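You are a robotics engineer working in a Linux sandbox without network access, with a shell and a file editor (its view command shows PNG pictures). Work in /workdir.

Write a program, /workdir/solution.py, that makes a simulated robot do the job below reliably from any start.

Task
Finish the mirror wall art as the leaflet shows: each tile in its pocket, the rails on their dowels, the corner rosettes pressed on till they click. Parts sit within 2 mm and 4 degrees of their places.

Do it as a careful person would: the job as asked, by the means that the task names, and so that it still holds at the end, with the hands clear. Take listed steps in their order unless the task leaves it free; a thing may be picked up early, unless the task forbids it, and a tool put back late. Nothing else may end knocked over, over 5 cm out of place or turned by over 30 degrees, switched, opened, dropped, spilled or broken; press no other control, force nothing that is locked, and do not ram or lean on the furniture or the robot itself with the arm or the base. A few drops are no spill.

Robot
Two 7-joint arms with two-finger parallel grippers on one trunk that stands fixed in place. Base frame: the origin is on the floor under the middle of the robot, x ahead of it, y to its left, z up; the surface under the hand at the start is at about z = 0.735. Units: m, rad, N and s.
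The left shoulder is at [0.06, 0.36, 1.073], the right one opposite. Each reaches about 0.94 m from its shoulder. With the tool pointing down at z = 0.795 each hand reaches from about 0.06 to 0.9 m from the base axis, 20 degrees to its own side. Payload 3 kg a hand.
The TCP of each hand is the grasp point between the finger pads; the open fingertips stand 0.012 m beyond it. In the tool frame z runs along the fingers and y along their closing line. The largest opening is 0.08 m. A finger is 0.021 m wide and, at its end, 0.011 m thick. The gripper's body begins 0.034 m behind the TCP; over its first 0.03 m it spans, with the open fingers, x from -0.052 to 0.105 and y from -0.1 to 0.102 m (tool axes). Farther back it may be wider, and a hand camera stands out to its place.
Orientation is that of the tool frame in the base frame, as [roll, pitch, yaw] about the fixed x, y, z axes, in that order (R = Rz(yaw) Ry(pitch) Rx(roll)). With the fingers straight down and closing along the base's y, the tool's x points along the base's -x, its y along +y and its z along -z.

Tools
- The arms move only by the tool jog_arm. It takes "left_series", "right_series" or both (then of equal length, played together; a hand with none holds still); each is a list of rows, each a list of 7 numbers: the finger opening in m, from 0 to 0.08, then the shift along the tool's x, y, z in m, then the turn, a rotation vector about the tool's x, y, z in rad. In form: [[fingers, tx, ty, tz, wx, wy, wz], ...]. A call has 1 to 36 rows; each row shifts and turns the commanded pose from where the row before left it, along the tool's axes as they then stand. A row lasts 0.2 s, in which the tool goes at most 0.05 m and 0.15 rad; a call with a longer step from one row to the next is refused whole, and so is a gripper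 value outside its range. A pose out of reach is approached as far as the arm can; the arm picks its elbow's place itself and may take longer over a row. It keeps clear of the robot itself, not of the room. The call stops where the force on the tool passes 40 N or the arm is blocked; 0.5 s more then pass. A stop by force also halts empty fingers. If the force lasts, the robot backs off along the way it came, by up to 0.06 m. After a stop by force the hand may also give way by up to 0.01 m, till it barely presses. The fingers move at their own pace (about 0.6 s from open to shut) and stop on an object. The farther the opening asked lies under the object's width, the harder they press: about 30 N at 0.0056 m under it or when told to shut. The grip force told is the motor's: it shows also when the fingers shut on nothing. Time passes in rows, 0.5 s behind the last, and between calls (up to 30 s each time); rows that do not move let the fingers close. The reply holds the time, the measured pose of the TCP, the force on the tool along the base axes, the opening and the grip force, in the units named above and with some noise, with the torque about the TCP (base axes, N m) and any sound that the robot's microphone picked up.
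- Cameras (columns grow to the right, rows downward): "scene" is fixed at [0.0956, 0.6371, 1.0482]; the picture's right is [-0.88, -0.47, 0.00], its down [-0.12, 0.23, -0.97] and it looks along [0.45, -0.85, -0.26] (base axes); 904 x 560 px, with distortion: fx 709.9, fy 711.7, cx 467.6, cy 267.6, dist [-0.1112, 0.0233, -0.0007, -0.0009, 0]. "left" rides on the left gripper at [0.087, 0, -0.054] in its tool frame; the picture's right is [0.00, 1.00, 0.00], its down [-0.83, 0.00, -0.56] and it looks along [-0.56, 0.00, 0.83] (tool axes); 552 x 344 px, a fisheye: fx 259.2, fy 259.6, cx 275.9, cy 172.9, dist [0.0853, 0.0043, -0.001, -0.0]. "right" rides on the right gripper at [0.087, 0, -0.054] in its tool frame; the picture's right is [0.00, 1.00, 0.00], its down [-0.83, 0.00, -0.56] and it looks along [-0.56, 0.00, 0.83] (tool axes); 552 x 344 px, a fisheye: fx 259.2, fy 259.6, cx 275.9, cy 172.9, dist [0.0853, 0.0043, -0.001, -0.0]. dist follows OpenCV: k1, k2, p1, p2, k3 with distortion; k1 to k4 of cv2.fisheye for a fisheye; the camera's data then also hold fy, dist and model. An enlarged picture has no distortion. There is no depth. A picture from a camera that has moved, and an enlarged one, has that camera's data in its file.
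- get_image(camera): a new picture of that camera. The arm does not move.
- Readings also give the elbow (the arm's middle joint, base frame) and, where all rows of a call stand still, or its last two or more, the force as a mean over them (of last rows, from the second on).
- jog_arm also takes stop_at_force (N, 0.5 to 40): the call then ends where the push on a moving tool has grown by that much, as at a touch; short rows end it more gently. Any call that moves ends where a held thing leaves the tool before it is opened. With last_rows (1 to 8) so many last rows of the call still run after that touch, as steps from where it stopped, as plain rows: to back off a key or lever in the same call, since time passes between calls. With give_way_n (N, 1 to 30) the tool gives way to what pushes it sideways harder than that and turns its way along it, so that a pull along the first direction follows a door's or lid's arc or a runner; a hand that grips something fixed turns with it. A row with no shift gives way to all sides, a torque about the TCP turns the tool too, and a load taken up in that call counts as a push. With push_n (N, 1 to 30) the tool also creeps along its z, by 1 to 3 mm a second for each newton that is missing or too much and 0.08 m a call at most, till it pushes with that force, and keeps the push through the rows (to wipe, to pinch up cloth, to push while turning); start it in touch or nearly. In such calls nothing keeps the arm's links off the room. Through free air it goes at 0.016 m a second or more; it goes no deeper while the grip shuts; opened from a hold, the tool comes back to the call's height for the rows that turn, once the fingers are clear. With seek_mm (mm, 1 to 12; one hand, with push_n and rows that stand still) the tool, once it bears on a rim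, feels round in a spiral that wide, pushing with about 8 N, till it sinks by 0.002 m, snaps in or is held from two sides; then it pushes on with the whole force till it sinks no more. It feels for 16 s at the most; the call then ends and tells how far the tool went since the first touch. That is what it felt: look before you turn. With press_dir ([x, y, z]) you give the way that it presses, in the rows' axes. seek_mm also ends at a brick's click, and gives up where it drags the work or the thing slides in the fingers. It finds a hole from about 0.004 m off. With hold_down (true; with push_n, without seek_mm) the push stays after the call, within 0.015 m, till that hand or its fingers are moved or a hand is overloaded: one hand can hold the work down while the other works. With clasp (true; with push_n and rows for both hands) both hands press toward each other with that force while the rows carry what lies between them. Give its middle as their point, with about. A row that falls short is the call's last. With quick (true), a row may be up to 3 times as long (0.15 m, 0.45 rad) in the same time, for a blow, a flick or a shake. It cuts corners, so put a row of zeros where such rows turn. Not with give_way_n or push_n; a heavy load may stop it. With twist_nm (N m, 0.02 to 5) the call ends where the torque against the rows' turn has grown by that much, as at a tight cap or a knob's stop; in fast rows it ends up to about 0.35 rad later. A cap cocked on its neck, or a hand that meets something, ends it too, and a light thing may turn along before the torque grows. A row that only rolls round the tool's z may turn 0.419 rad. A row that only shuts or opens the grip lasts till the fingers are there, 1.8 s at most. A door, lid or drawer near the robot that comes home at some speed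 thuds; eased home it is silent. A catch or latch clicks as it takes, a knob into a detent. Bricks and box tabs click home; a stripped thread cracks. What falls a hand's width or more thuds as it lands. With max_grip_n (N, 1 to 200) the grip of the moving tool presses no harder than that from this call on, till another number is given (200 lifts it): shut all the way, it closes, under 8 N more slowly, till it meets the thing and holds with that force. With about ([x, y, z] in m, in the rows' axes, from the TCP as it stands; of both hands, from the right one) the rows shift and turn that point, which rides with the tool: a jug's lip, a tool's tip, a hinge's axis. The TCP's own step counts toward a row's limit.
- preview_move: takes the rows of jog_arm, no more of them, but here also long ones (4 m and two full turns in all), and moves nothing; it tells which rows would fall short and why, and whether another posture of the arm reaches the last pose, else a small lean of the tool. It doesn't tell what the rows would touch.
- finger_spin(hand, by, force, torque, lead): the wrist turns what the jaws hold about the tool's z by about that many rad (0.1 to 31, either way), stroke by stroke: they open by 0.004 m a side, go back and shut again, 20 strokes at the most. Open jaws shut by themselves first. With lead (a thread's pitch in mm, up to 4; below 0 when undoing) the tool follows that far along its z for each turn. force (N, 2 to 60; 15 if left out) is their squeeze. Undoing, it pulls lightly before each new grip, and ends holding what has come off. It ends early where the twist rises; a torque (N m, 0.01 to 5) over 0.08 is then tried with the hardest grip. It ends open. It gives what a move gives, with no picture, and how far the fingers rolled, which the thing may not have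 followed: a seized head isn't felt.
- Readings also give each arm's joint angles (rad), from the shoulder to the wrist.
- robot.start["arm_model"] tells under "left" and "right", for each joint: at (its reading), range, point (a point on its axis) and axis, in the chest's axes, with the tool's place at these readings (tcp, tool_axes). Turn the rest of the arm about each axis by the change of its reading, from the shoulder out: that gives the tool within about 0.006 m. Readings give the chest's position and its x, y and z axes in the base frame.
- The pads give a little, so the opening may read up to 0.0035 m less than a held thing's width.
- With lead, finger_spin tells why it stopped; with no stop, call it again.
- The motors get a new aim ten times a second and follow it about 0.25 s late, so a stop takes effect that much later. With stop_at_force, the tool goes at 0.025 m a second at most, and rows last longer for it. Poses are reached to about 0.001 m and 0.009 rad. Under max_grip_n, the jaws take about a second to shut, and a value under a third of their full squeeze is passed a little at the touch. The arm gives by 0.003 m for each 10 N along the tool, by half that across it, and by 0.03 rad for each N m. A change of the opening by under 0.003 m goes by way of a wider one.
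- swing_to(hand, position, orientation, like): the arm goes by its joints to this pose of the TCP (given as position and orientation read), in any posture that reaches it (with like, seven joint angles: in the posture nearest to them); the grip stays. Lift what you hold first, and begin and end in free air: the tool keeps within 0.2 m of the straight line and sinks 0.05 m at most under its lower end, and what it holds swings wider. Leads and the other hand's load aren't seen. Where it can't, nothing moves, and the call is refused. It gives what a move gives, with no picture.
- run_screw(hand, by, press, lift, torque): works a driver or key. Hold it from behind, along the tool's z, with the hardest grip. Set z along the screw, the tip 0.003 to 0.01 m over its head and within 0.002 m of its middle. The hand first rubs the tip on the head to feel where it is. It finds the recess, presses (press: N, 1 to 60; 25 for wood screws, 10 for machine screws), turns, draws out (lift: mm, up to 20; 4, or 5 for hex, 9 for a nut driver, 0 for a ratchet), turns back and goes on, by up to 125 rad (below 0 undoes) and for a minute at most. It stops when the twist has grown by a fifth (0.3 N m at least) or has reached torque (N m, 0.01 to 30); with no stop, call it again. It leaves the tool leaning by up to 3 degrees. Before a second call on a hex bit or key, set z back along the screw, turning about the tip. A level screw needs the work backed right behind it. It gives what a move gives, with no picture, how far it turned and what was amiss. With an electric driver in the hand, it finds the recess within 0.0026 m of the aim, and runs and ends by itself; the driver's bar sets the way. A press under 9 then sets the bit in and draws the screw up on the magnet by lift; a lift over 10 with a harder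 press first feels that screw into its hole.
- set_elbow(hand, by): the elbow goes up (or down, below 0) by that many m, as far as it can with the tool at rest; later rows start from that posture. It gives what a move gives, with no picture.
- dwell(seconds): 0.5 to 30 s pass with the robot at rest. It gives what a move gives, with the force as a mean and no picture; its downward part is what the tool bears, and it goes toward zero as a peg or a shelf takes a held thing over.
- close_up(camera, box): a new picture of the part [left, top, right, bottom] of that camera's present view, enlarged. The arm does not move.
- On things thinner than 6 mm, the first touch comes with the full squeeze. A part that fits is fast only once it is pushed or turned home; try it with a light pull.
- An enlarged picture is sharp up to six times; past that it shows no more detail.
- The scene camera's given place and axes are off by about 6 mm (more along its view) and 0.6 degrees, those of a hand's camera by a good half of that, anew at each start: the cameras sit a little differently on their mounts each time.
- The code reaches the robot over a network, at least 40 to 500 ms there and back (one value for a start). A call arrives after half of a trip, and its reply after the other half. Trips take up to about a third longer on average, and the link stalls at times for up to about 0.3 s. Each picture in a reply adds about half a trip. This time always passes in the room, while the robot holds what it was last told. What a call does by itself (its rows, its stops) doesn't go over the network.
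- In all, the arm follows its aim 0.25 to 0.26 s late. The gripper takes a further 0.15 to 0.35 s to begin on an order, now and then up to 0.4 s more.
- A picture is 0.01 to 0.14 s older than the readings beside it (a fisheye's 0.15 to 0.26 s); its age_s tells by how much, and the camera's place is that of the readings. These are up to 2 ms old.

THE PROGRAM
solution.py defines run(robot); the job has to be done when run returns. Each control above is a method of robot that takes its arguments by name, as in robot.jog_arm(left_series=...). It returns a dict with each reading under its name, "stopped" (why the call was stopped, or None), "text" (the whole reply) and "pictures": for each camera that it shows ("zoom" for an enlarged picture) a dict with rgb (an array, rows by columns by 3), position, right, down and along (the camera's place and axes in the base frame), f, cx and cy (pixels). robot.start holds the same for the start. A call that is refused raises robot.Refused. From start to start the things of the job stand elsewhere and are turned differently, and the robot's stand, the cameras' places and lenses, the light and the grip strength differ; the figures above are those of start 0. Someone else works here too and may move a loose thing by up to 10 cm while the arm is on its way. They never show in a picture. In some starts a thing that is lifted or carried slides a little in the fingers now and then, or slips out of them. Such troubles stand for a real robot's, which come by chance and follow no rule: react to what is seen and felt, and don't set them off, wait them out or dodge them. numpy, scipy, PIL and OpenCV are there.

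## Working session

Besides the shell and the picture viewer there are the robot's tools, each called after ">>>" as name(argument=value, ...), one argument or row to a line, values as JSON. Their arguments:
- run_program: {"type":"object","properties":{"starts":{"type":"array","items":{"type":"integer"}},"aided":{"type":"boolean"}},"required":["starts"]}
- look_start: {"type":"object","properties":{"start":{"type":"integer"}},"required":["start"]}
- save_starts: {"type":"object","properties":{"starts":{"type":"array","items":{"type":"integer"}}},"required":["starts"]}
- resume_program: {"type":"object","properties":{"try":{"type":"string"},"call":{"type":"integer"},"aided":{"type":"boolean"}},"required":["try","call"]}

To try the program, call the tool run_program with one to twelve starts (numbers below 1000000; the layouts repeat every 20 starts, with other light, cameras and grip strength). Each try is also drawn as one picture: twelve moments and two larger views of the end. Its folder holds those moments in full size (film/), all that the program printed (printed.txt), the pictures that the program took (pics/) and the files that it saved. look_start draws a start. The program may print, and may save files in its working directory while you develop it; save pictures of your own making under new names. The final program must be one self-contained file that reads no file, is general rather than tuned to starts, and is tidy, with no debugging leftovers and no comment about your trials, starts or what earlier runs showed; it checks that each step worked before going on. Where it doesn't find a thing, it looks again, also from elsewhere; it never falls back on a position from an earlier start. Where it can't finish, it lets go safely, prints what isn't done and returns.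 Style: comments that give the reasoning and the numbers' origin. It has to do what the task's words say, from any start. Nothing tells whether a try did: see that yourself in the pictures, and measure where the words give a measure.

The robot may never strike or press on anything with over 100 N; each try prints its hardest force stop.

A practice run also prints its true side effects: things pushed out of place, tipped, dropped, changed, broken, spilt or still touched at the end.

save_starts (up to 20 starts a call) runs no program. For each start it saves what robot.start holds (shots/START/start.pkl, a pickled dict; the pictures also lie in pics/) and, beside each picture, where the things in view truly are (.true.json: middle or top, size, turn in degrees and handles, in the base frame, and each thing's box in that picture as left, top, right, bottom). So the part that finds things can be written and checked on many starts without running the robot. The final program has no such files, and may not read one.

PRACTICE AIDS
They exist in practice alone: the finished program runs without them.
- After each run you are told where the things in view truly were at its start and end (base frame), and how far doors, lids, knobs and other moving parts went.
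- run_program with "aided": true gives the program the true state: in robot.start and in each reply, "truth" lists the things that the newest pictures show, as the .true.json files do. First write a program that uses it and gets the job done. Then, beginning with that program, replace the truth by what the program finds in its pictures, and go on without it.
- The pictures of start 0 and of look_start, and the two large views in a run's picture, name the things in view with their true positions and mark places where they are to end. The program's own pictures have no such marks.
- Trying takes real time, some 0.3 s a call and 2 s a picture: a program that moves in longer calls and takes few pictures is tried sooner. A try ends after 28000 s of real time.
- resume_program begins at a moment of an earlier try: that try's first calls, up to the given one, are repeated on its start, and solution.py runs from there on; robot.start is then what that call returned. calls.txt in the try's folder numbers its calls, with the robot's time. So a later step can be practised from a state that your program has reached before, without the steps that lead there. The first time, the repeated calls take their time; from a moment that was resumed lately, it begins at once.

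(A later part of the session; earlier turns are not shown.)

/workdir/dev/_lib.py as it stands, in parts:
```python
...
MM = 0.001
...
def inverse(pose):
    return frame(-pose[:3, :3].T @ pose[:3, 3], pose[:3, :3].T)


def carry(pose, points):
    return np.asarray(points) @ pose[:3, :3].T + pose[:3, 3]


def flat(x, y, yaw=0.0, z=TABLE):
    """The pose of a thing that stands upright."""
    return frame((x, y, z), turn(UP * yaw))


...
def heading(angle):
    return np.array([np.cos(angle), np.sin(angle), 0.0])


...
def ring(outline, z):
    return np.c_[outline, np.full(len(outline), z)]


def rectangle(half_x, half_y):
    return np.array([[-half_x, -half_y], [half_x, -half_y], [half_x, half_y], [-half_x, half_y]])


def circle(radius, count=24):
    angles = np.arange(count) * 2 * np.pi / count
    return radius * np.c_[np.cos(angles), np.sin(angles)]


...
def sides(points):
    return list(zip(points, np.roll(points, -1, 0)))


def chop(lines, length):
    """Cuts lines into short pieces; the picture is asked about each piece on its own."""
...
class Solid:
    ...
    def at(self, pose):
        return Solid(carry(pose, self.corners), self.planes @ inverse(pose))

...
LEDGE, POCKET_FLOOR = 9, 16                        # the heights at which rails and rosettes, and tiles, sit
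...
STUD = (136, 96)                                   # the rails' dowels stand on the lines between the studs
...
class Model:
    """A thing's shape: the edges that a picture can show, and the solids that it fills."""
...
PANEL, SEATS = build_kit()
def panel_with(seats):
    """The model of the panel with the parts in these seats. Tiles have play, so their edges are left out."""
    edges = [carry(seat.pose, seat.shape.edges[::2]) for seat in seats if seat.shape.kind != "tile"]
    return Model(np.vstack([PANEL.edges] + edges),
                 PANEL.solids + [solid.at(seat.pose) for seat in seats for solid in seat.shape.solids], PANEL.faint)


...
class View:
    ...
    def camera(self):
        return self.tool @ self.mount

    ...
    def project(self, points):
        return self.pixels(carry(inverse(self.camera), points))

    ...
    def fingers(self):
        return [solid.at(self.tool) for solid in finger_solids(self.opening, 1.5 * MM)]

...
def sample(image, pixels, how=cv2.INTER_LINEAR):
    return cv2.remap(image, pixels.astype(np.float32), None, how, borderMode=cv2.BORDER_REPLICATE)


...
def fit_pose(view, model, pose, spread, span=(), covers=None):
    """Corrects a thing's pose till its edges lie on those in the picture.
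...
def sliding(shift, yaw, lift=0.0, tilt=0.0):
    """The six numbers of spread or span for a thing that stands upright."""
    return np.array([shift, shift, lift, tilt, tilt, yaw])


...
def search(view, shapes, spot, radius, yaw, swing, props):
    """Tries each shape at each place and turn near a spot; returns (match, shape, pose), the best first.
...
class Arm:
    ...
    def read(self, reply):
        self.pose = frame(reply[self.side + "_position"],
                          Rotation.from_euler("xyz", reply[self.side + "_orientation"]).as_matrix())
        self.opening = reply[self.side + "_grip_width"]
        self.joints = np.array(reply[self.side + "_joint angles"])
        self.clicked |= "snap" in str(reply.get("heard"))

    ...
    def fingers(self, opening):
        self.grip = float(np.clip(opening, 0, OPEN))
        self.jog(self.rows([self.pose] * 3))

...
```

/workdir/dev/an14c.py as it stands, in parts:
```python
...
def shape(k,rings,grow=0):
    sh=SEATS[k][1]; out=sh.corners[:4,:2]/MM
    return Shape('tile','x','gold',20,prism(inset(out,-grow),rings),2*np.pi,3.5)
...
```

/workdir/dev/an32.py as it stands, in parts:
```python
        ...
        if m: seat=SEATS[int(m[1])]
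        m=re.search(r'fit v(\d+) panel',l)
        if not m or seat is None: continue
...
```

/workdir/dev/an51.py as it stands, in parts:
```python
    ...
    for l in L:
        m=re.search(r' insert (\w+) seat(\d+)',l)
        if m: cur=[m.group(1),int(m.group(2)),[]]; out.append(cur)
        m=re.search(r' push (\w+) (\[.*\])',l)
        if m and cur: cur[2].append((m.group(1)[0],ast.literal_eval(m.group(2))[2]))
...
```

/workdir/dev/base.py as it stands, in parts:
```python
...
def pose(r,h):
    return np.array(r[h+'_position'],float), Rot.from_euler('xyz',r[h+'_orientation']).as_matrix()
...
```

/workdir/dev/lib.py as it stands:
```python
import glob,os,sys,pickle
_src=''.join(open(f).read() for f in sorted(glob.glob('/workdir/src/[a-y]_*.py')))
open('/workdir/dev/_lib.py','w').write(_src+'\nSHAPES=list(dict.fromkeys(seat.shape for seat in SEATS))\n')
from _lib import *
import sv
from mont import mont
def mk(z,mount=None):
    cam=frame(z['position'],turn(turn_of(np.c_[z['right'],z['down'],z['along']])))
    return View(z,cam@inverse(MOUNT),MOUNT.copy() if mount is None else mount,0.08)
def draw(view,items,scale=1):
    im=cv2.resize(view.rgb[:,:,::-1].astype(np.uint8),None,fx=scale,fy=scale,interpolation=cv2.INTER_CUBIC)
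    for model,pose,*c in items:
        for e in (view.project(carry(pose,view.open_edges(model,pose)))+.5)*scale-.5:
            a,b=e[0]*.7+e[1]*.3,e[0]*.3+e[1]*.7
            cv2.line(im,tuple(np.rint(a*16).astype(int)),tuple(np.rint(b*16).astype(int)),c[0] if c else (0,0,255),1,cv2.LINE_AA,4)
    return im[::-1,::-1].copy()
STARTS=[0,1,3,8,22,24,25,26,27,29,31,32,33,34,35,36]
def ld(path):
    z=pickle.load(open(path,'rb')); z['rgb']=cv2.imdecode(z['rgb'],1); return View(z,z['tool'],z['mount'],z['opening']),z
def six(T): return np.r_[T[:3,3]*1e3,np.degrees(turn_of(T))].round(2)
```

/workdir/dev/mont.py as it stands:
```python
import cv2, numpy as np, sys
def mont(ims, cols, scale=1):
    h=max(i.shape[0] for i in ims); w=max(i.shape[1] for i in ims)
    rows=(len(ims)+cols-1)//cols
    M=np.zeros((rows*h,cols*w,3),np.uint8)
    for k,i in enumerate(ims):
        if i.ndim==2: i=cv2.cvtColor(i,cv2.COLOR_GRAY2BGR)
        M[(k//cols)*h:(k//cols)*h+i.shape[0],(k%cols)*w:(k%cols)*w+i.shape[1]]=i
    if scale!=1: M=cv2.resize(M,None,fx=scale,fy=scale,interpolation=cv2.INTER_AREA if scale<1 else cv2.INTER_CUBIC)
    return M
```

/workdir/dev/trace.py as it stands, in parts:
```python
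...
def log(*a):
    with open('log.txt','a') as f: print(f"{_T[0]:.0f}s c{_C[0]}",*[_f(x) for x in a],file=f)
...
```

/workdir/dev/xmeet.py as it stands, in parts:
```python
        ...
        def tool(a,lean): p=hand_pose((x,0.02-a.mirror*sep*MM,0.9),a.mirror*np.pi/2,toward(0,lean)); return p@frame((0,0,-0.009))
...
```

View /workdir/dev/o.png

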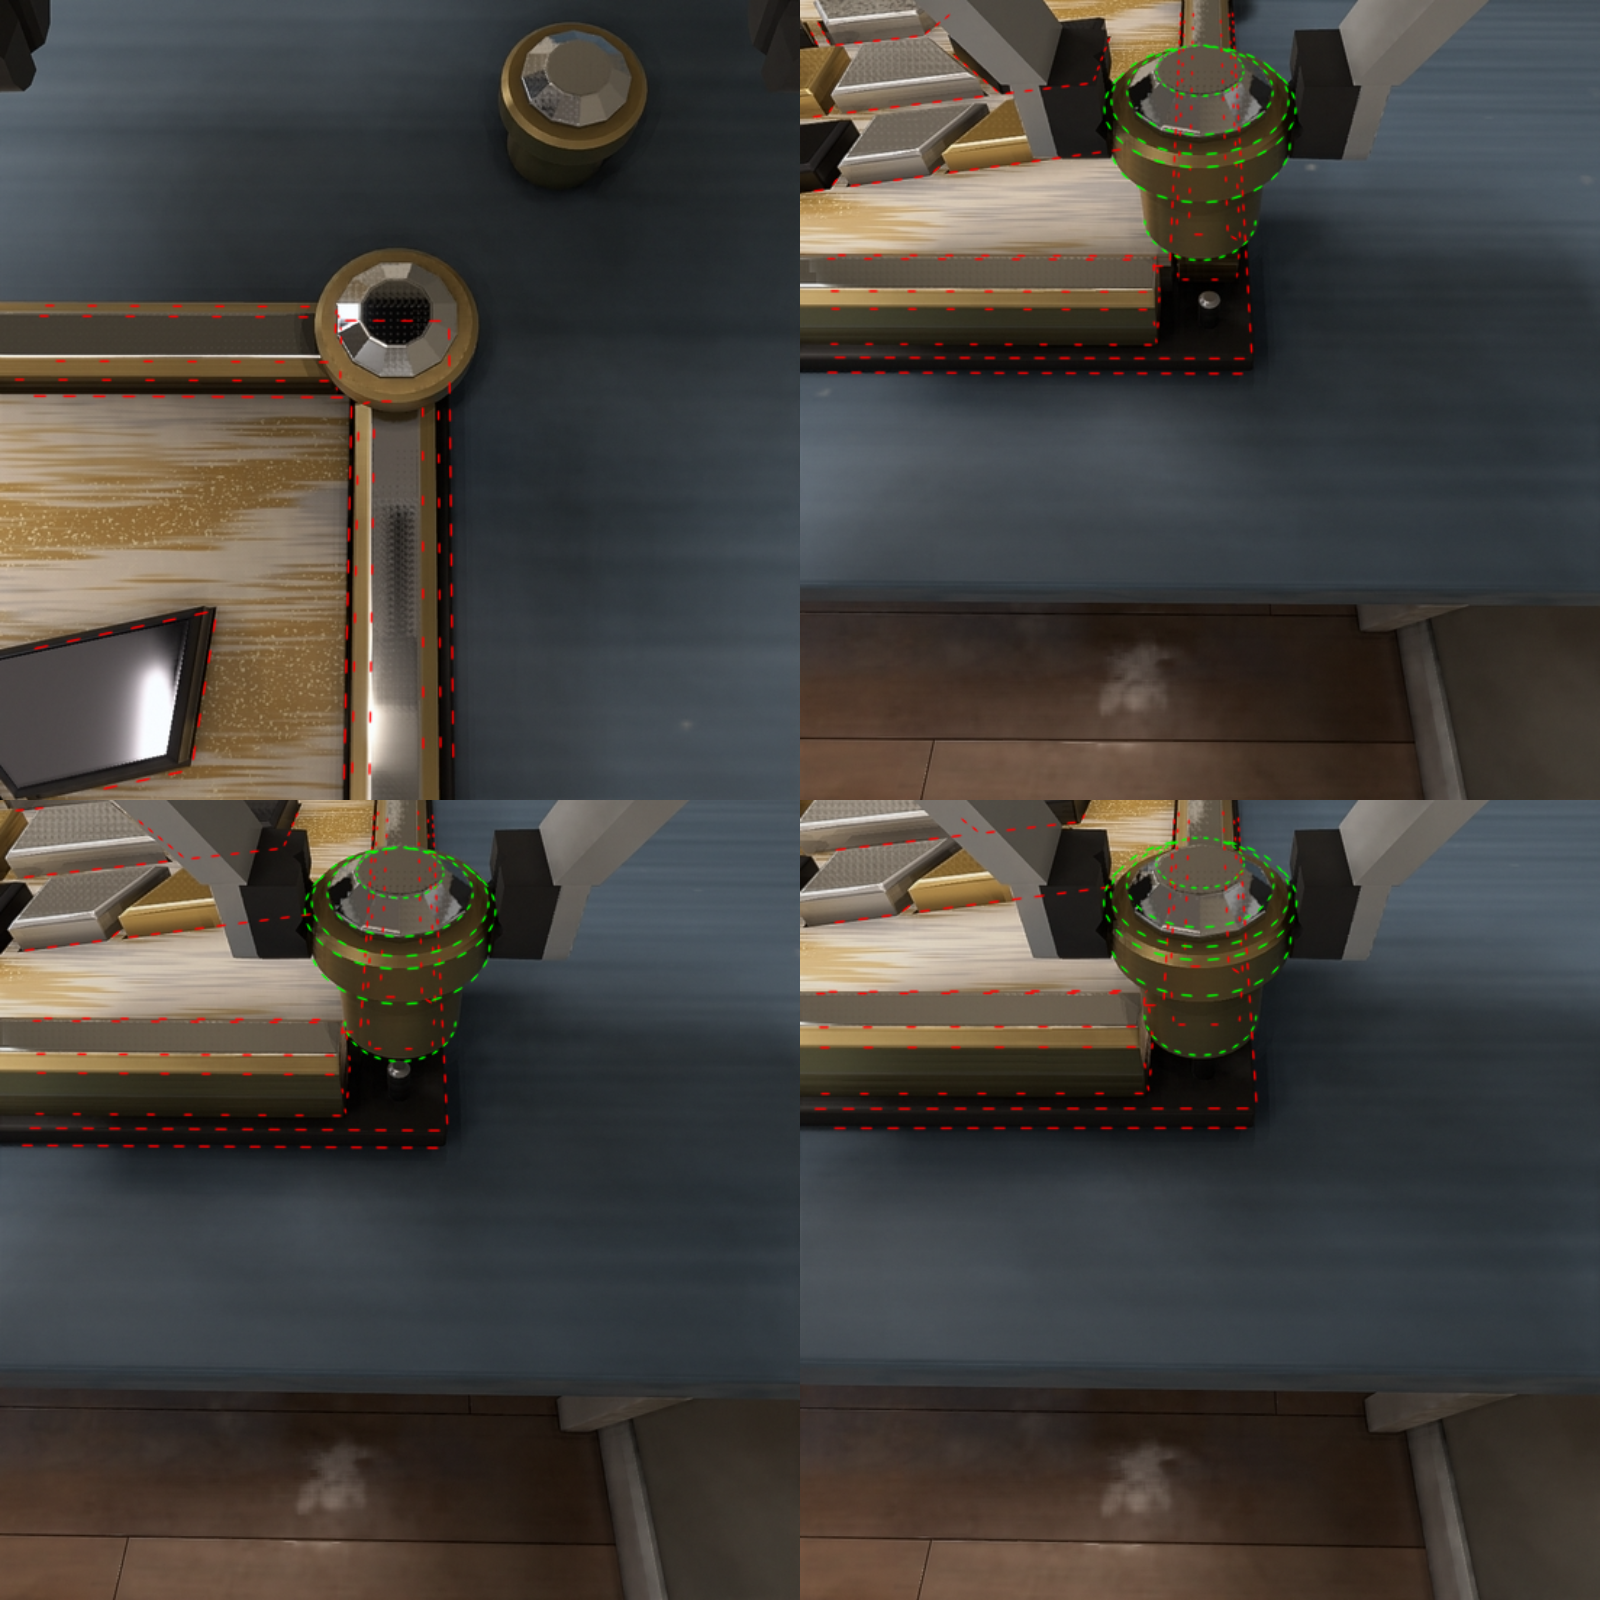

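```bash
cd /workdir/dev; cat > an52.py <<'EOF'
from lib import *
ims=[]
for n in (90,91,92,94):
    v,z=ld(f'/workdir/runs/048_start105/v{n}.pkl')
    m=panel_with([SEATS[i] for i in z['filled']])
    P=z['panel']; ros=v.tool@z['held']
    P,_=fit_pose(v,m,P,sliding(.5*MM,.003),(),v.fingers()+[SEATS[15].shape.hull.at(ros)])
    v.rgb=255*(v.rgb/255)**0.55
    stud=Model(chop(sides(ring(circle(3*MM,12),12*MM))+sides(ring(circle(3*MM,12),0)),2*MM),[])
    im=draw(v,[(m,P),(SEATS[15].shape,ros,(0,255,0)),(stud,P@SEATS[15].pose,(255,255,0))],5)[::-1,::-1]
    c=(v.project(carry(ros,(0,0,0.003)))*5).astype(int)
    ims.append(np.pad(im,((400,400),(400,400),(0,0)))[c[1]-50:c[1]+850,c[0]+50:c[0]+750][::-1,::-1])
    print(six(inverse(P@SEATS[15].pose)@ros), six(z['held']))
cv2.imwrite('o.png',np.vstack([np.hstack(ims[:2]),np.hstack(ims[2:])]))
EOF
python3 an52.py
```

```text
[-2.780e+00  5.100e-01  4.167e+01 -9.000e-02 -2.000e-02  8.960e+01] [ -0.24   0.    35.13   0.   180.     0.  ]
[-2.000e-02 -6.800e-01  2.840e+01 -3.000e-02  2.000e-02  8.996e+01] [-2.00e-01 -2.00e-02  3.55e+01  0.00e+00  1.80e+02  0.00e+00]
[-4.100e-01 -3.100e-01  2.910e+01 -4.000e-02  3.000e-02  8.993e+01] [-5.80e-01 -4.00e-02  3.55e+01  0.00e+00  1.80e+02  0.00e+00]
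[ 7.100e-01  2.230e+00  2.820e+01 -1.000e-02 -1.200e-01  8.987e+01] [ -0.49   0.    35.7   -0.   179.46   0.  ]
```

View /workdir/dev/o.png

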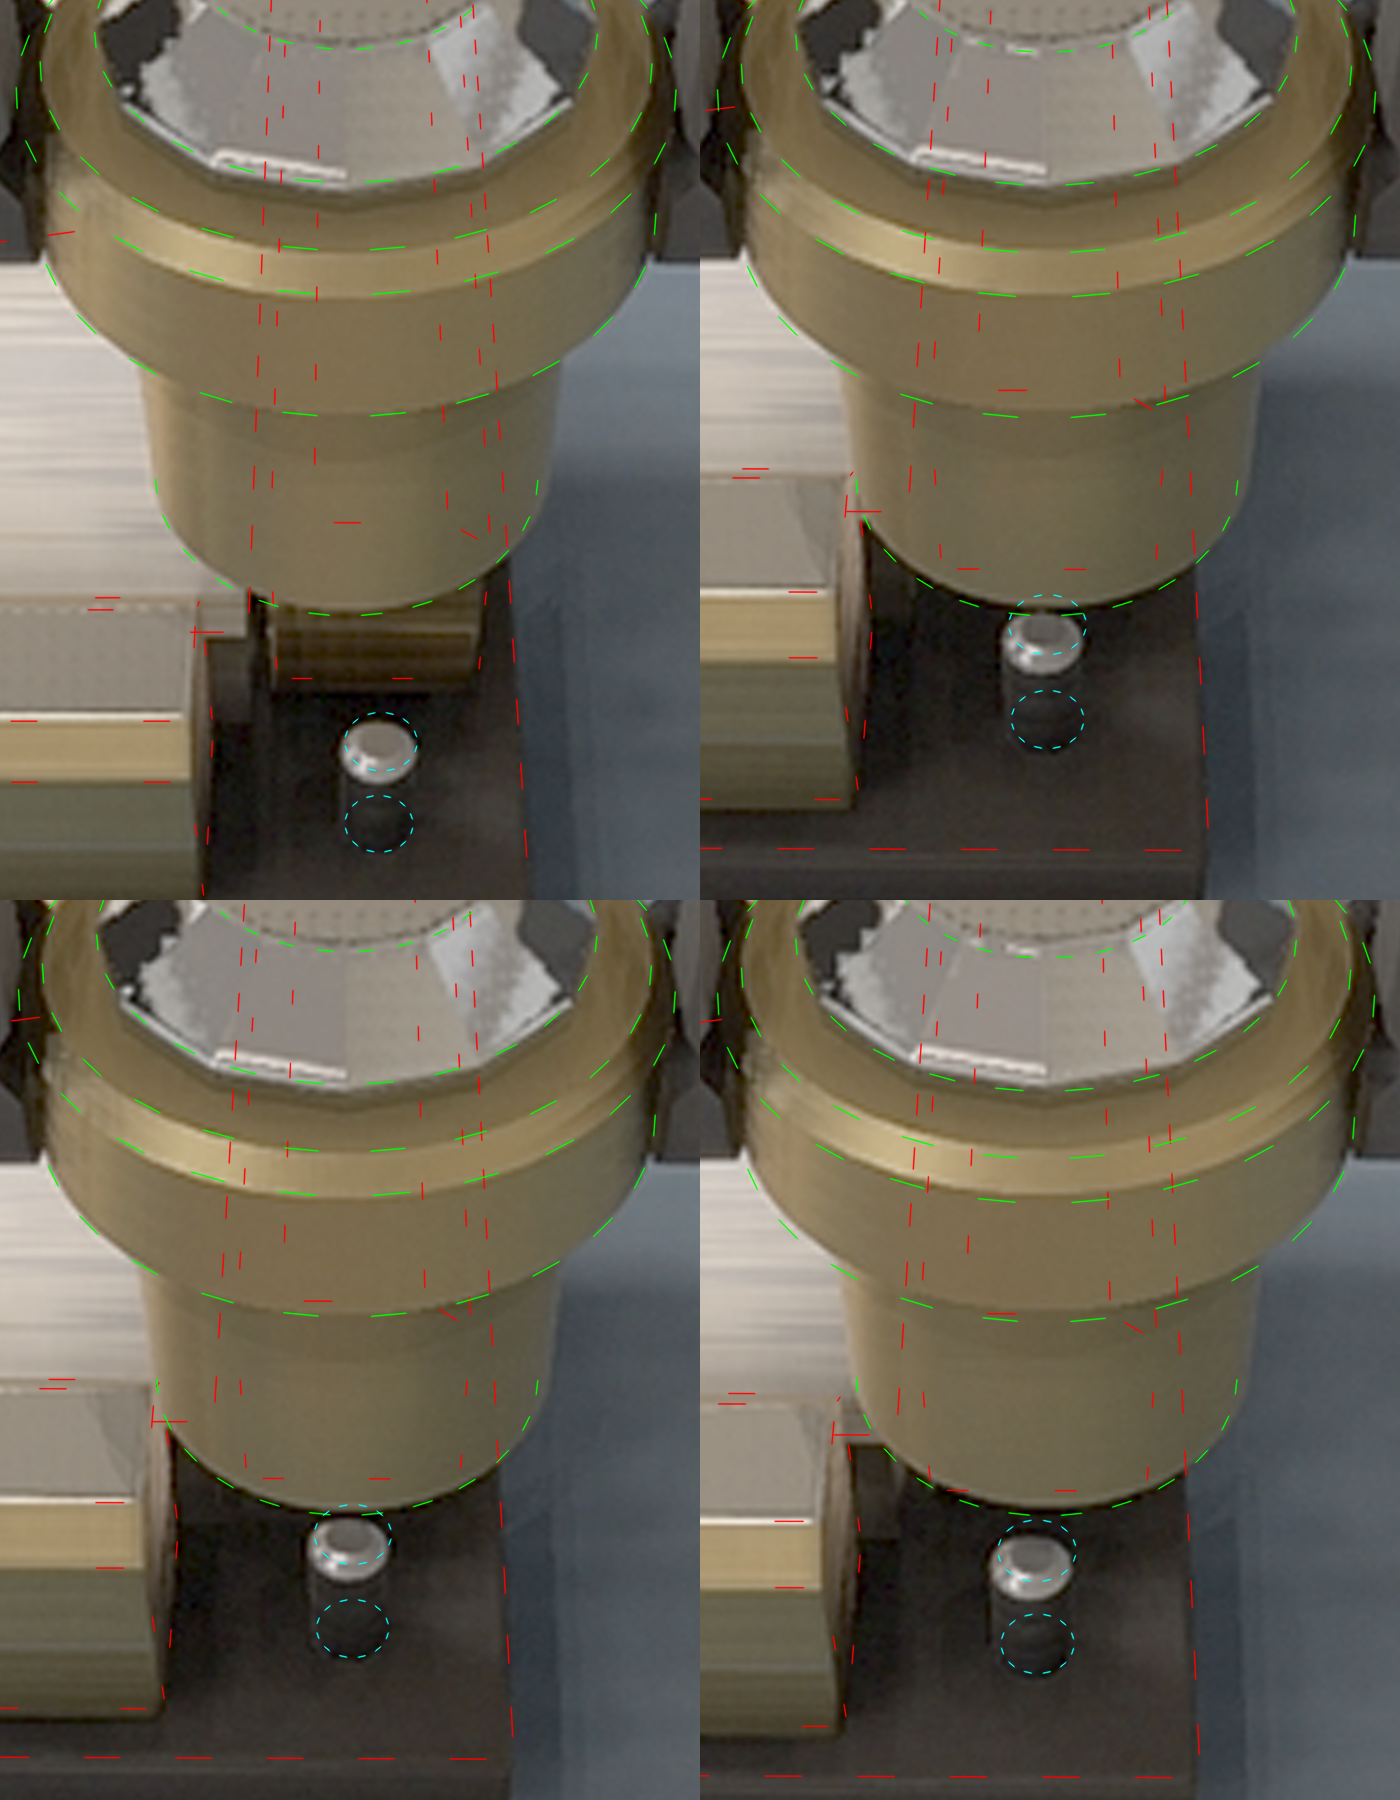

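```bash
cd /workdir/dev; cat > an53.py <<'EOF'
from lib import *
import re,ast
np.set_printoptions(suppress=True,linewidth=170,precision=2)
out=[];crops=[]
for f in sorted(glob.glob('/workdir/runs/048_start*/log.txt')+glob.glob('/workdir/runs/035_start*/log.txt')):
    L=open(f).read().split('\n'); cur=None
    for i,l in enumerate(L):
        m=re.search(r' insert (\w+) seat(\d+)',l)
        if m: cur=int(m.group(2)); first=True; pushes=[]
        m=re.search(r'fit v(\d+) rosette',l)
        if m and cur and cur>=14 and first:
            first=False
            push=next((re.search(r'push (\w+) (\[.*\])',x) for x in L[i:i+20] if ' push ' in x),None)
            v,z=ld(f.replace('log.txt',f'v{m.group(1)}.pkl'))
            if z['held'] is None: continue
            mod=panel_with([SEATS[k] for k in z['filled']]); ros=v.tool@z['held']
            P,mt=fit_pose(v,mod,z['panel'],sliding(.5*MM,.003),(),v.fingers()+[SEATS[15].shape.hull.at(ros)])
            S=P@SEATS[cur].pose
            ax=np.arange(-60,61)*1e-4; x,y=np.meshgrid(ax,ax)
            pts=carry(S,np.stack([x,y,np.full_like(x,11*MM)],-1))
            laid=sample(v.rgb,v.project(pts),cv2.INTER_CUBIC)
            crops.append(255*(laid.clip(0,255)/255)**.6)
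            g=np.log(laid.clip(0,255).mean(2)+4); 
            r=np.hypot(*np.meshgrid(np.arange(-45,46),np.arange(-45,46)))
            k=((r<28)/(r<28).sum()-((r>33)&(r<43))/((r>33)&(r<43)).sum()).astype(np.float32)
            s=cv2.filter2D(g,-1,k); iy,ix=np.unravel_index(s.argmax(),s.shape)
            eye=carry(inverse(S),v.camera[:3,3]); d=eye[:2]/np.linalg.norm(eye[:2])
            e=np.array([ax[ix],ax[iy]])*1e3; sg=np.sign(SEATS[cur].pose[:2,3])
            out.append([*e*sg,e@d,*d*sg,s.max(),mt,ast.literal_eval(push.group(2))[2] if push else np.nan])
            print(f.split('/')[-2],cur,np.array(out[-1]))
A=np.array(out); ok=A[:,5]>0.5
print(len(A),ok.sum(),A[ok].mean(0),A[ok].std(0))
M=np.vstack([np.c_[np.ones(ok.sum()),np.zeros(ok.sum()),A[ok,3]],np.c_[np.zeros(ok.sum()),np.ones(ok.sum()),A[ok,4]]]); b=np.r_[A[ok,0],A[ok,1]]
c=np.linalg.lstsq(M,b,rcond=None)[0]; print('outward x,y, toward eye',c,'resid',(b-M@c).std())
while len(crops)%12: crops.append(crops[0]*0)
cv2.imwrite('o.png',np.vstack([np.hstack(crops[i:i+12]) for i in range(0,len(crops),12)])[:,:,::-1])
EOF
python3 an53.py | tail -100
```

```text
035_start60 14 [-0.4   0.5  -0.5  -0.01 -1.    1.31  0.66 -0.  ]
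035_start60 15 [ 0.1   0.1  -0.1   0.01 -1.    1.52  0.73 -0.9 ]
035_start60 16 [-0.5  -0.1  -0.11  0.02  1.    1.74  0.57 -0.2 ]
035_start60 17 [ 0.1  -0.5  -0.5   0.01  1.    2.17  0.65 -0.1 ]
035_start61 16 [-0.3  -0.7   0.71 -0.71 -0.71  1.51  0.63 11.6 ]
035_start61 17 [-0.2   1.7  -1.07 -0.7  -0.71  1.55  0.57 -0.2 ]
035_start61 14 [-0.   -0.4  -0.28 -0.71  0.71  1.62  0.7  -0.2 ]
035_start61 15 [-0.1   0.1   0.05  0.38  0.93  0.55  0.64 -0.2 ]
035_start63 17 [ 0.2   0.3   0.3  -0.01  1.    2.    0.56 -0.1 ]
035_start63 16 [-0.4  -0.6  -0.59 -0.02  1.    1.33  0.53 -0.4 ]
035_start63 14 [ 1.3  -0.4   0.41  0.01 -1.    1.27  0.51 -0.1 ]
035_start63 15 [ 0.    0.1  -0.04 -0.92 -0.4   1.18  0.77 -0.  ]
035_start65 14 [-0.5  -0.8  -0.82  0.04  1.    1.54  0.53 -0.8 ]
035_start65 16 [-0.1  -0.3  -0.28  0.73  0.68  1.7   0.66 -1.1 ]
035_start65 15 [ 0.1   0.4   0.4  -0.03  1.    2.06  0.58 21.8 ]
035_start65 17 [-0.2   0.1  -0.11  0.06 -1.    1.1   0.72 -1.2 ]
035_start67 17 [-0.1   0.2  -0.2   0.01 -1.    0.9   0.67 -0.1 ]
035_start67 14 [ 0.4  -0.5  -0.64 -0.7   0.72  1.1   0.65 -0.2 ]
035_start67 16 [-0.7   0.    0.5  -0.71 -0.7   1.38  0.75  0.1 ]
035_start67 15 [ 0.   -0.3  -0.3  -0.01  1.    1.86  0.61 -0.  ]
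035_start70 16 [ 1.   -0.8   0.86  0.06 -1.    1.51  0.42 -0.5 ]
035_start70 15 [-0.2   0.3   0.36 -0.67  0.74  1.77  0.68 -0.8 ]
035_start70 17 [-0.2   1.7  -1.46 -0.41 -0.91  1.    0.49 -0.5 ]
035_start70 14 [-0.    0.2   0.2  -0.03  1.    1.68  0.62 21.4 ]
035_start75 17 [ 0.1  -0.2   0.07 -0.7  -0.72  1.55  0.81 -0.3 ]
035_start75 16 [ 0.1   1.6  -1.19 -0.71 -0.7   1.51  0.47 -0.8 ]
035_start75 14 [ 0.1   0.1   0.   -0.69  0.72  1.66  0.62 -0.1 ]
035_start75 15 [ 0.1  -0.5  -0.44 -0.68  0.73  1.61  0.55 -0.1 ]
035_start76 14 [ 0.2  -0.3  -0.36 -0.67  0.74  1.12  0.67 21.2 ]
035_start76 16 [-0.4  -0.1   0.12 -0.04 -1.    1.32  0.72 11.8 ]
035_start76 16 [-0.3   0.1  -0.09 -0.03 -1.    1.38  0.76  0.1 ]
035_start76 17 [-0.    0.6   0.6  -0.07  1.    1.68  0.64 -1.2 ]
035_start76 15 [-0.5  -0.3  -0.35  0.93 -0.37  0.63  0.62 -0.2 ]
035_start77 17 [-0.    0.2  -0.2   0.01 -1.    1.12  0.67  0.1 ]
035_start77 16 [-0.3   0.1  -0.1   0.01 -1.    1.17  0.73  0.  ]
035_start77 14 [ 0.4  -0.2  -0.45 -0.92  0.39  0.86  0.63 -0.4 ]
035_start77 15 [ 2.3  -6.   -4.55  0.41  0.91  0.35  0.6  -0.4 ]
035_start79 15 [ 0.1  -0.4  -0.36 -0.69  0.72  1.91  0.72 -0.  ]
035_start79 17 [ 0.1  -0.2   0.2  -0.03 -1.    1.52  0.69 -0.3 ]
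035_start79 14 [-0.2   0.3   0.35 -0.74  0.68  1.74  0.68 -0.9 ]
035_start79 16 [-0.2   0.   -0.01  0.05 -1.    1.67  0.73 -0.3 ]
048_start100 14 [ 0.2   0.2  -0.21 -0.04 -1.    1.22  0.75 -0.  ]
048_start100 16 [-0.1  -0.1  -0.   -0.7   0.71  1.09  0.69  0.  ]
048_start100 15 [ 0.5  -0.2   0.22  0.03 -1.    1.05  0.71  0.1 ]
048_start100 17 [ 0.2  -0.7  -0.71 -0.03  1.    2.08  0.62 -0.3 ]
048_start101 17 [-0.   -0.1  -0.04 -0.92  0.39  1.35  0.71  0.2 ]
048_start101 14 [-0.1  -0.3  -0.14 -0.7   0.71  1.18  0.62 -0.1 ]
048_start101 16 [ 0.1  -0.2   0.21  0.69 -0.72  1.23  0.57 -0.2 ]
048_start101 15 [-0.2  -6.   -5.37 -0.42  0.91  0.4   0.68 -0.4 ]
048_start102 16 [-0.2  -0.5   0.51 -0.04 -1.    1.65  0.73 10.5 ]
048_start102 14 [ 0.2  -0.7  -0.7   0.02  1.    2.28  0.64 -0.2 ]
048_start102 17 [-0.5   0.5   0.71 -0.73  0.69  1.77  0.68 -0.1 ]
048_start102 15 [-0.6   0.5  -0.06  0.7   0.72  1.28  0.66 21.7 ]
048_start103 16 [ 0.3   0.3   0.28 -0.05  1.    1.53  0.64 -0.1 ]
048_start103 17 [-0.    2.2  -0.88  0.92 -0.4   1.68  0.44  0.2 ]
048_start103 15 [-2.5   2.4   0.16 -0.73 -0.69  1.2   0.25 -0.2 ]
048_start103 14 [-0.3  -0.6   0.6   0.   -1.    1.61  0.76 -0.1 ]
048_start104 17 [ 0.1   0.5  -0.5  -0.   -1.    1.47  0.63 -1.  ]
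048_start104 16 [-0.2   0.1  -0.1   0.   -1.    1.54  0.68 -0.5 ]
048_start104 14 [-0.5   1.1   1.1  -0.01  1.    1.4   0.66 20.9 ]
048_start104 15 [ 0.6  -1.5   1.47  0.72 -0.69  0.89  0.58  0.1 ]
048_start105 14 [-0.    0.2   0.2  -0.    1.    1.47  0.62 -0.1 ]
048_start105 17 [-0.2  -0.7  -0.7   0.    1.    1.47  0.59 -0.3 ]
048_start105 16 [ 0.    0.    0.    0.   -1.    1.29  0.79 -0.1 ]
048_start105 15 [-0.3   0.3   0.31 -0.03  1.    2.29  0.65 21.6 ]
048_start105 15 [-0.2   0.1   0.1  -0.    1.    2.23  0.66  1.1 ]
048_start106 14 [ 0.1   0.5   0.27 -0.73  0.68  0.98  0.64 -0.1 ]
048_start106 16 [ 0.2   0.    0.01  0.06 -1.    1.19  0.68 -0.2 ]
048_start106 17 [-0.   -0.2   0.13 -0.75 -0.66  1.02  0.75 -1.2 ]
048_start106 15 [ 2.7  -6.   -6.12 -0.05  1.    0.45  0.64  0.  ]
048_start111 17 [ 0.2  -0.2  -0.2  -1.   -0.01  1.13  0.75  0.  ]
048_start111 14 [-1.8  -0.4   0.44 -0.02 -1.    1.15  0.49 -0.3 ]
048_start111 16 [-0.5   2.3  -2.3   0.   -1.    0.89  0.52 -0.  ]
048_start111 15 [ 0.4  -0.2   0.03 -0.39 -0.92  1.64  0.59 11.9 ]
048_start112 14 [-0.3  -0.4  -0.4  -0.    1.    1.34  0.46   nan]
048_start112 14 [-0.2  -0.7  -0.69 -0.03  1.    1.31  0.48 -1.2 ]
048_start112 17 [-0.    0.2  -0.2  -0.01 -1.    0.97  0.67 19.8 ]
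048_start112 16 [-0.2  -0.1   0.1   0.01 -1.    0.84  0.69 -1.1 ]
048_start112 15 [ 0.   -0.6  -0.43 -0.7   0.71  1.46  0.59 -0.3 ]
048_start113 16 [ 0.1   0.1  -0.14 -0.7  -0.72  1.2   0.64 -0.3 ]
048_start113 17 [-0.2   0.3  -0.06 -0.73 -0.68  1.02  0.72 -0.3 ]
048_start113 14 [-0.6   0.4   0.42 -0.03  1.    1.26  0.53 -0.2 ]
048_start113 15 [ 0.   -0.    0.   -0.36  0.93  1.74  0.52 -0.3 ]
048_start114 14 [ 0.4   0.6  -0.16 -0.94  0.35  1.15  0.65 -0.2 ]
048_start114 17 [-0.    0.1  -0.07 -0.74 -0.68  1.51  0.86 -0.1 ]
048_start114 16 [-0.1  -0.3   0.22 -0.91 -0.42  1.51  0.67  0.1 ]
048_start114 15 [-0.1  -0.4  -0.21 -0.71  0.7   1.79  0.58 -0.8 ]
048_start118 16 [ 0.1   1.9  -1.45 -0.69 -0.72  1.42  0.5  -0.2 ]
048_start118 17 [-0.    0.1  -0.1   0.   -1.    1.5   0.66 -0.1 ]
048_start118 14 [-1.9  -0.3   0.94 -0.35 -0.94  0.32  0.71 -1.1 ]
048_start118 15 [ 0.8  -6.   -5.4   0.33  0.94  0.44  0.6   0.6 ]
91 86 [-0.09  0.08 -0.1  -0.23 -0.04  1.42  0.63   nan] [0.45 0.7  0.55 0.45 0.86 0.36 0.1   nan]
outward x,y, toward eye [-0.11  0.08 -0.12] resid 0.580997819459151[ WARN:0@8.868] global loadsave.cpp:1063 imwrite_ Unsupported depth image for selected encoder is fallbacked to CV_8U.
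```

View /workdir/dev/o.png

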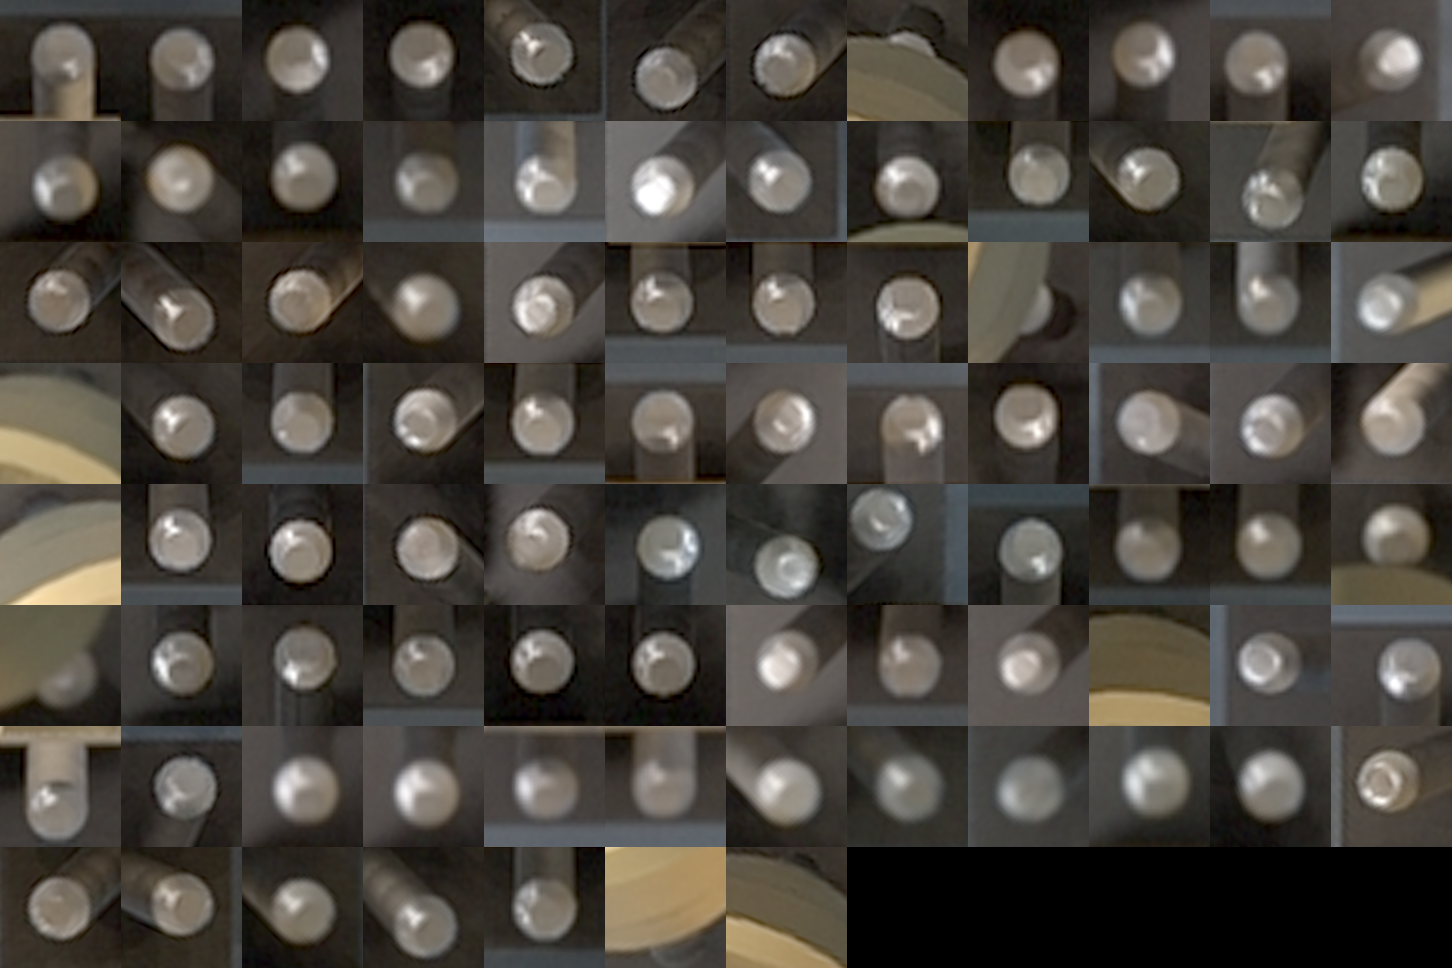

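```bash
cd /workdir/dev; cat > an54.py <<'EOF'
from lib import *
import re,ast,_lib
from multiprocessing import Pool
np.set_printoptions(suppress=True,linewidth=170,precision=2)
def studs(n): return np.array([l for s in rectangle(*STUD) for l in sides(ring(circle(3,n)+s,LEDGE+11)*MM)])
def track(v,mod,P,covers):
    pose,match=fit_pose(v,mod,P,sliding(.5*MM,.003),(),covers)
    slid,better=fit_pose(v,mod,P,sliding(2*MM,.01),sliding(4*MM,.015),covers)
    return (slid,better) if better>match+.08 else (pose,match)
jobs=[]
for f in sorted(glob.glob('/workdir/runs/048_start*/log.txt')):
    L=open(f).read().split('\n'); cur=None
    for i,l in enumerate(L):
        m=re.search(r' insert (\w+) seat(\d+)',l)
        if m: cur=int(m.group(2)); first=True
        m=re.search(r'fit v(\d+) panel',l)
        if m and cur is not None and first:
            first=False; jobs.append((f.replace('log.txt',f'v{m.group(1)}.pkl'),cur))
def work(job):
    f,cur=job; v,z=ld(f); rng=np.random.default_rng(cur)
    if z['held'] is None: return None
    base=panel_with([SEATS[k] for k in z['filled']]); cov=v.fingers()+[SEATS[cur].shape.hull.at(v.tool@z['held'])]
    mods=[base]+[Model(np.vstack([base.edges,studs(n)]),base.solids,base.faint) for n in (8,14)]
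    P,_=track(v,mods[2],z['panel'],cov); P,_=track(v,mods[2],P,cov); c=SEATS[cur].pose[:3,3]
    near=[P@flat(*rng.uniform(-3,3,2)*MM,rng.uniform(-.008,.008),0) for _ in range(5)]
    far=[P@flat(*(heading(rng.uniform(0,6.3))*rng.uniform(9,50)*MM)[:2],rng.uniform(-.1,.1),0) for _ in range(3)]
    out=[]
    for mod in mods:
        m0=track(v,mod,z['panel'],cov)[1]
        e=[np.linalg.norm(carry(track(v,mod,Q,cov)[0],c)-carry(P,c))*1e3 for Q in near]
        out.append([m0,np.mean(np.array(e)>1.2),np.median(e),max(track(v,mod,Q,cov)[1] for Q in far)])
    return cur,f,np.array(out)
with Pool(8) as p: R=[r for r in p.map(work,jobs) if r]
for name,sel in (('tile',lambda c:c<10),('rail',lambda c:10<=c<14),('ros',lambda c:c>=14)):
    A=np.array([r[2] for r in R if sel(r[0])])
    print(name,len(A))
    for k in range(3): print('  true match min/5%/med',np.percentile(A[:,k,0],[0,5,50]),'wrong share',A[:,k,1].mean().round(3),'med err',np.median(A[:,k,2]).round(2),'far match med/90/max',np.percentile(A[:,k,3],[50,90,100]))
EOF
nproc; export OMP_NUM_THREADS=1 OPENBLAS_NUM_THREADS=1; time python3 an54.py
```

```text
2
tile 121
  true match min/5%/med [0.62 0.68 0.79] wrong share 0.021 med err 0.02 far match med/90/max [0.24 0.42 0.51]
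  true match min/5%/med [0.62 0.67 0.79] wrong share 0.021 med err 0.02 far match med/90/max [0.24 0.42 0.51]
  true match min/5%/med [0.62 0.67 0.79] wrong share 0.021 med err 0.02 far match med/90/max [0.23 0.43 0.51]
rail 48
  true match min/5%/med [0.49 0.62 0.73] wrong share 0.104 med err 0.11 far match med/90/max [0.3  0.41 0.46]
  true match min/5%/med [0.49 0.61 0.72] wrong share 0.108 med err 0.07 far match med/90/max [0.3  0.4  0.46]
  true match min/5%/med [0.51 0.63 0.73] wrong share 0.096 med err 0.06 far match med/90/max [0.3  0.4  0.46]
ros 50
  true match min/5%/med [0.46 0.53 0.67] wrong share 0.108 med err 0.19 far match med/90/max [0.28 0.44 0.5 ]
  true match min/5%/med [0.47 0.54 0.68] wrong share 0.072 med err 0.1 far match med/90/max [0.27 0.43 0.48]
  true match min/5%/med [0.49 0.55 0.69] wrong share 0.056 med err 0.06 far match med/90/max [0.26 0.41 0.48]
real	3m51.406s
user	7m26.131s
sys	0m6.115s
```

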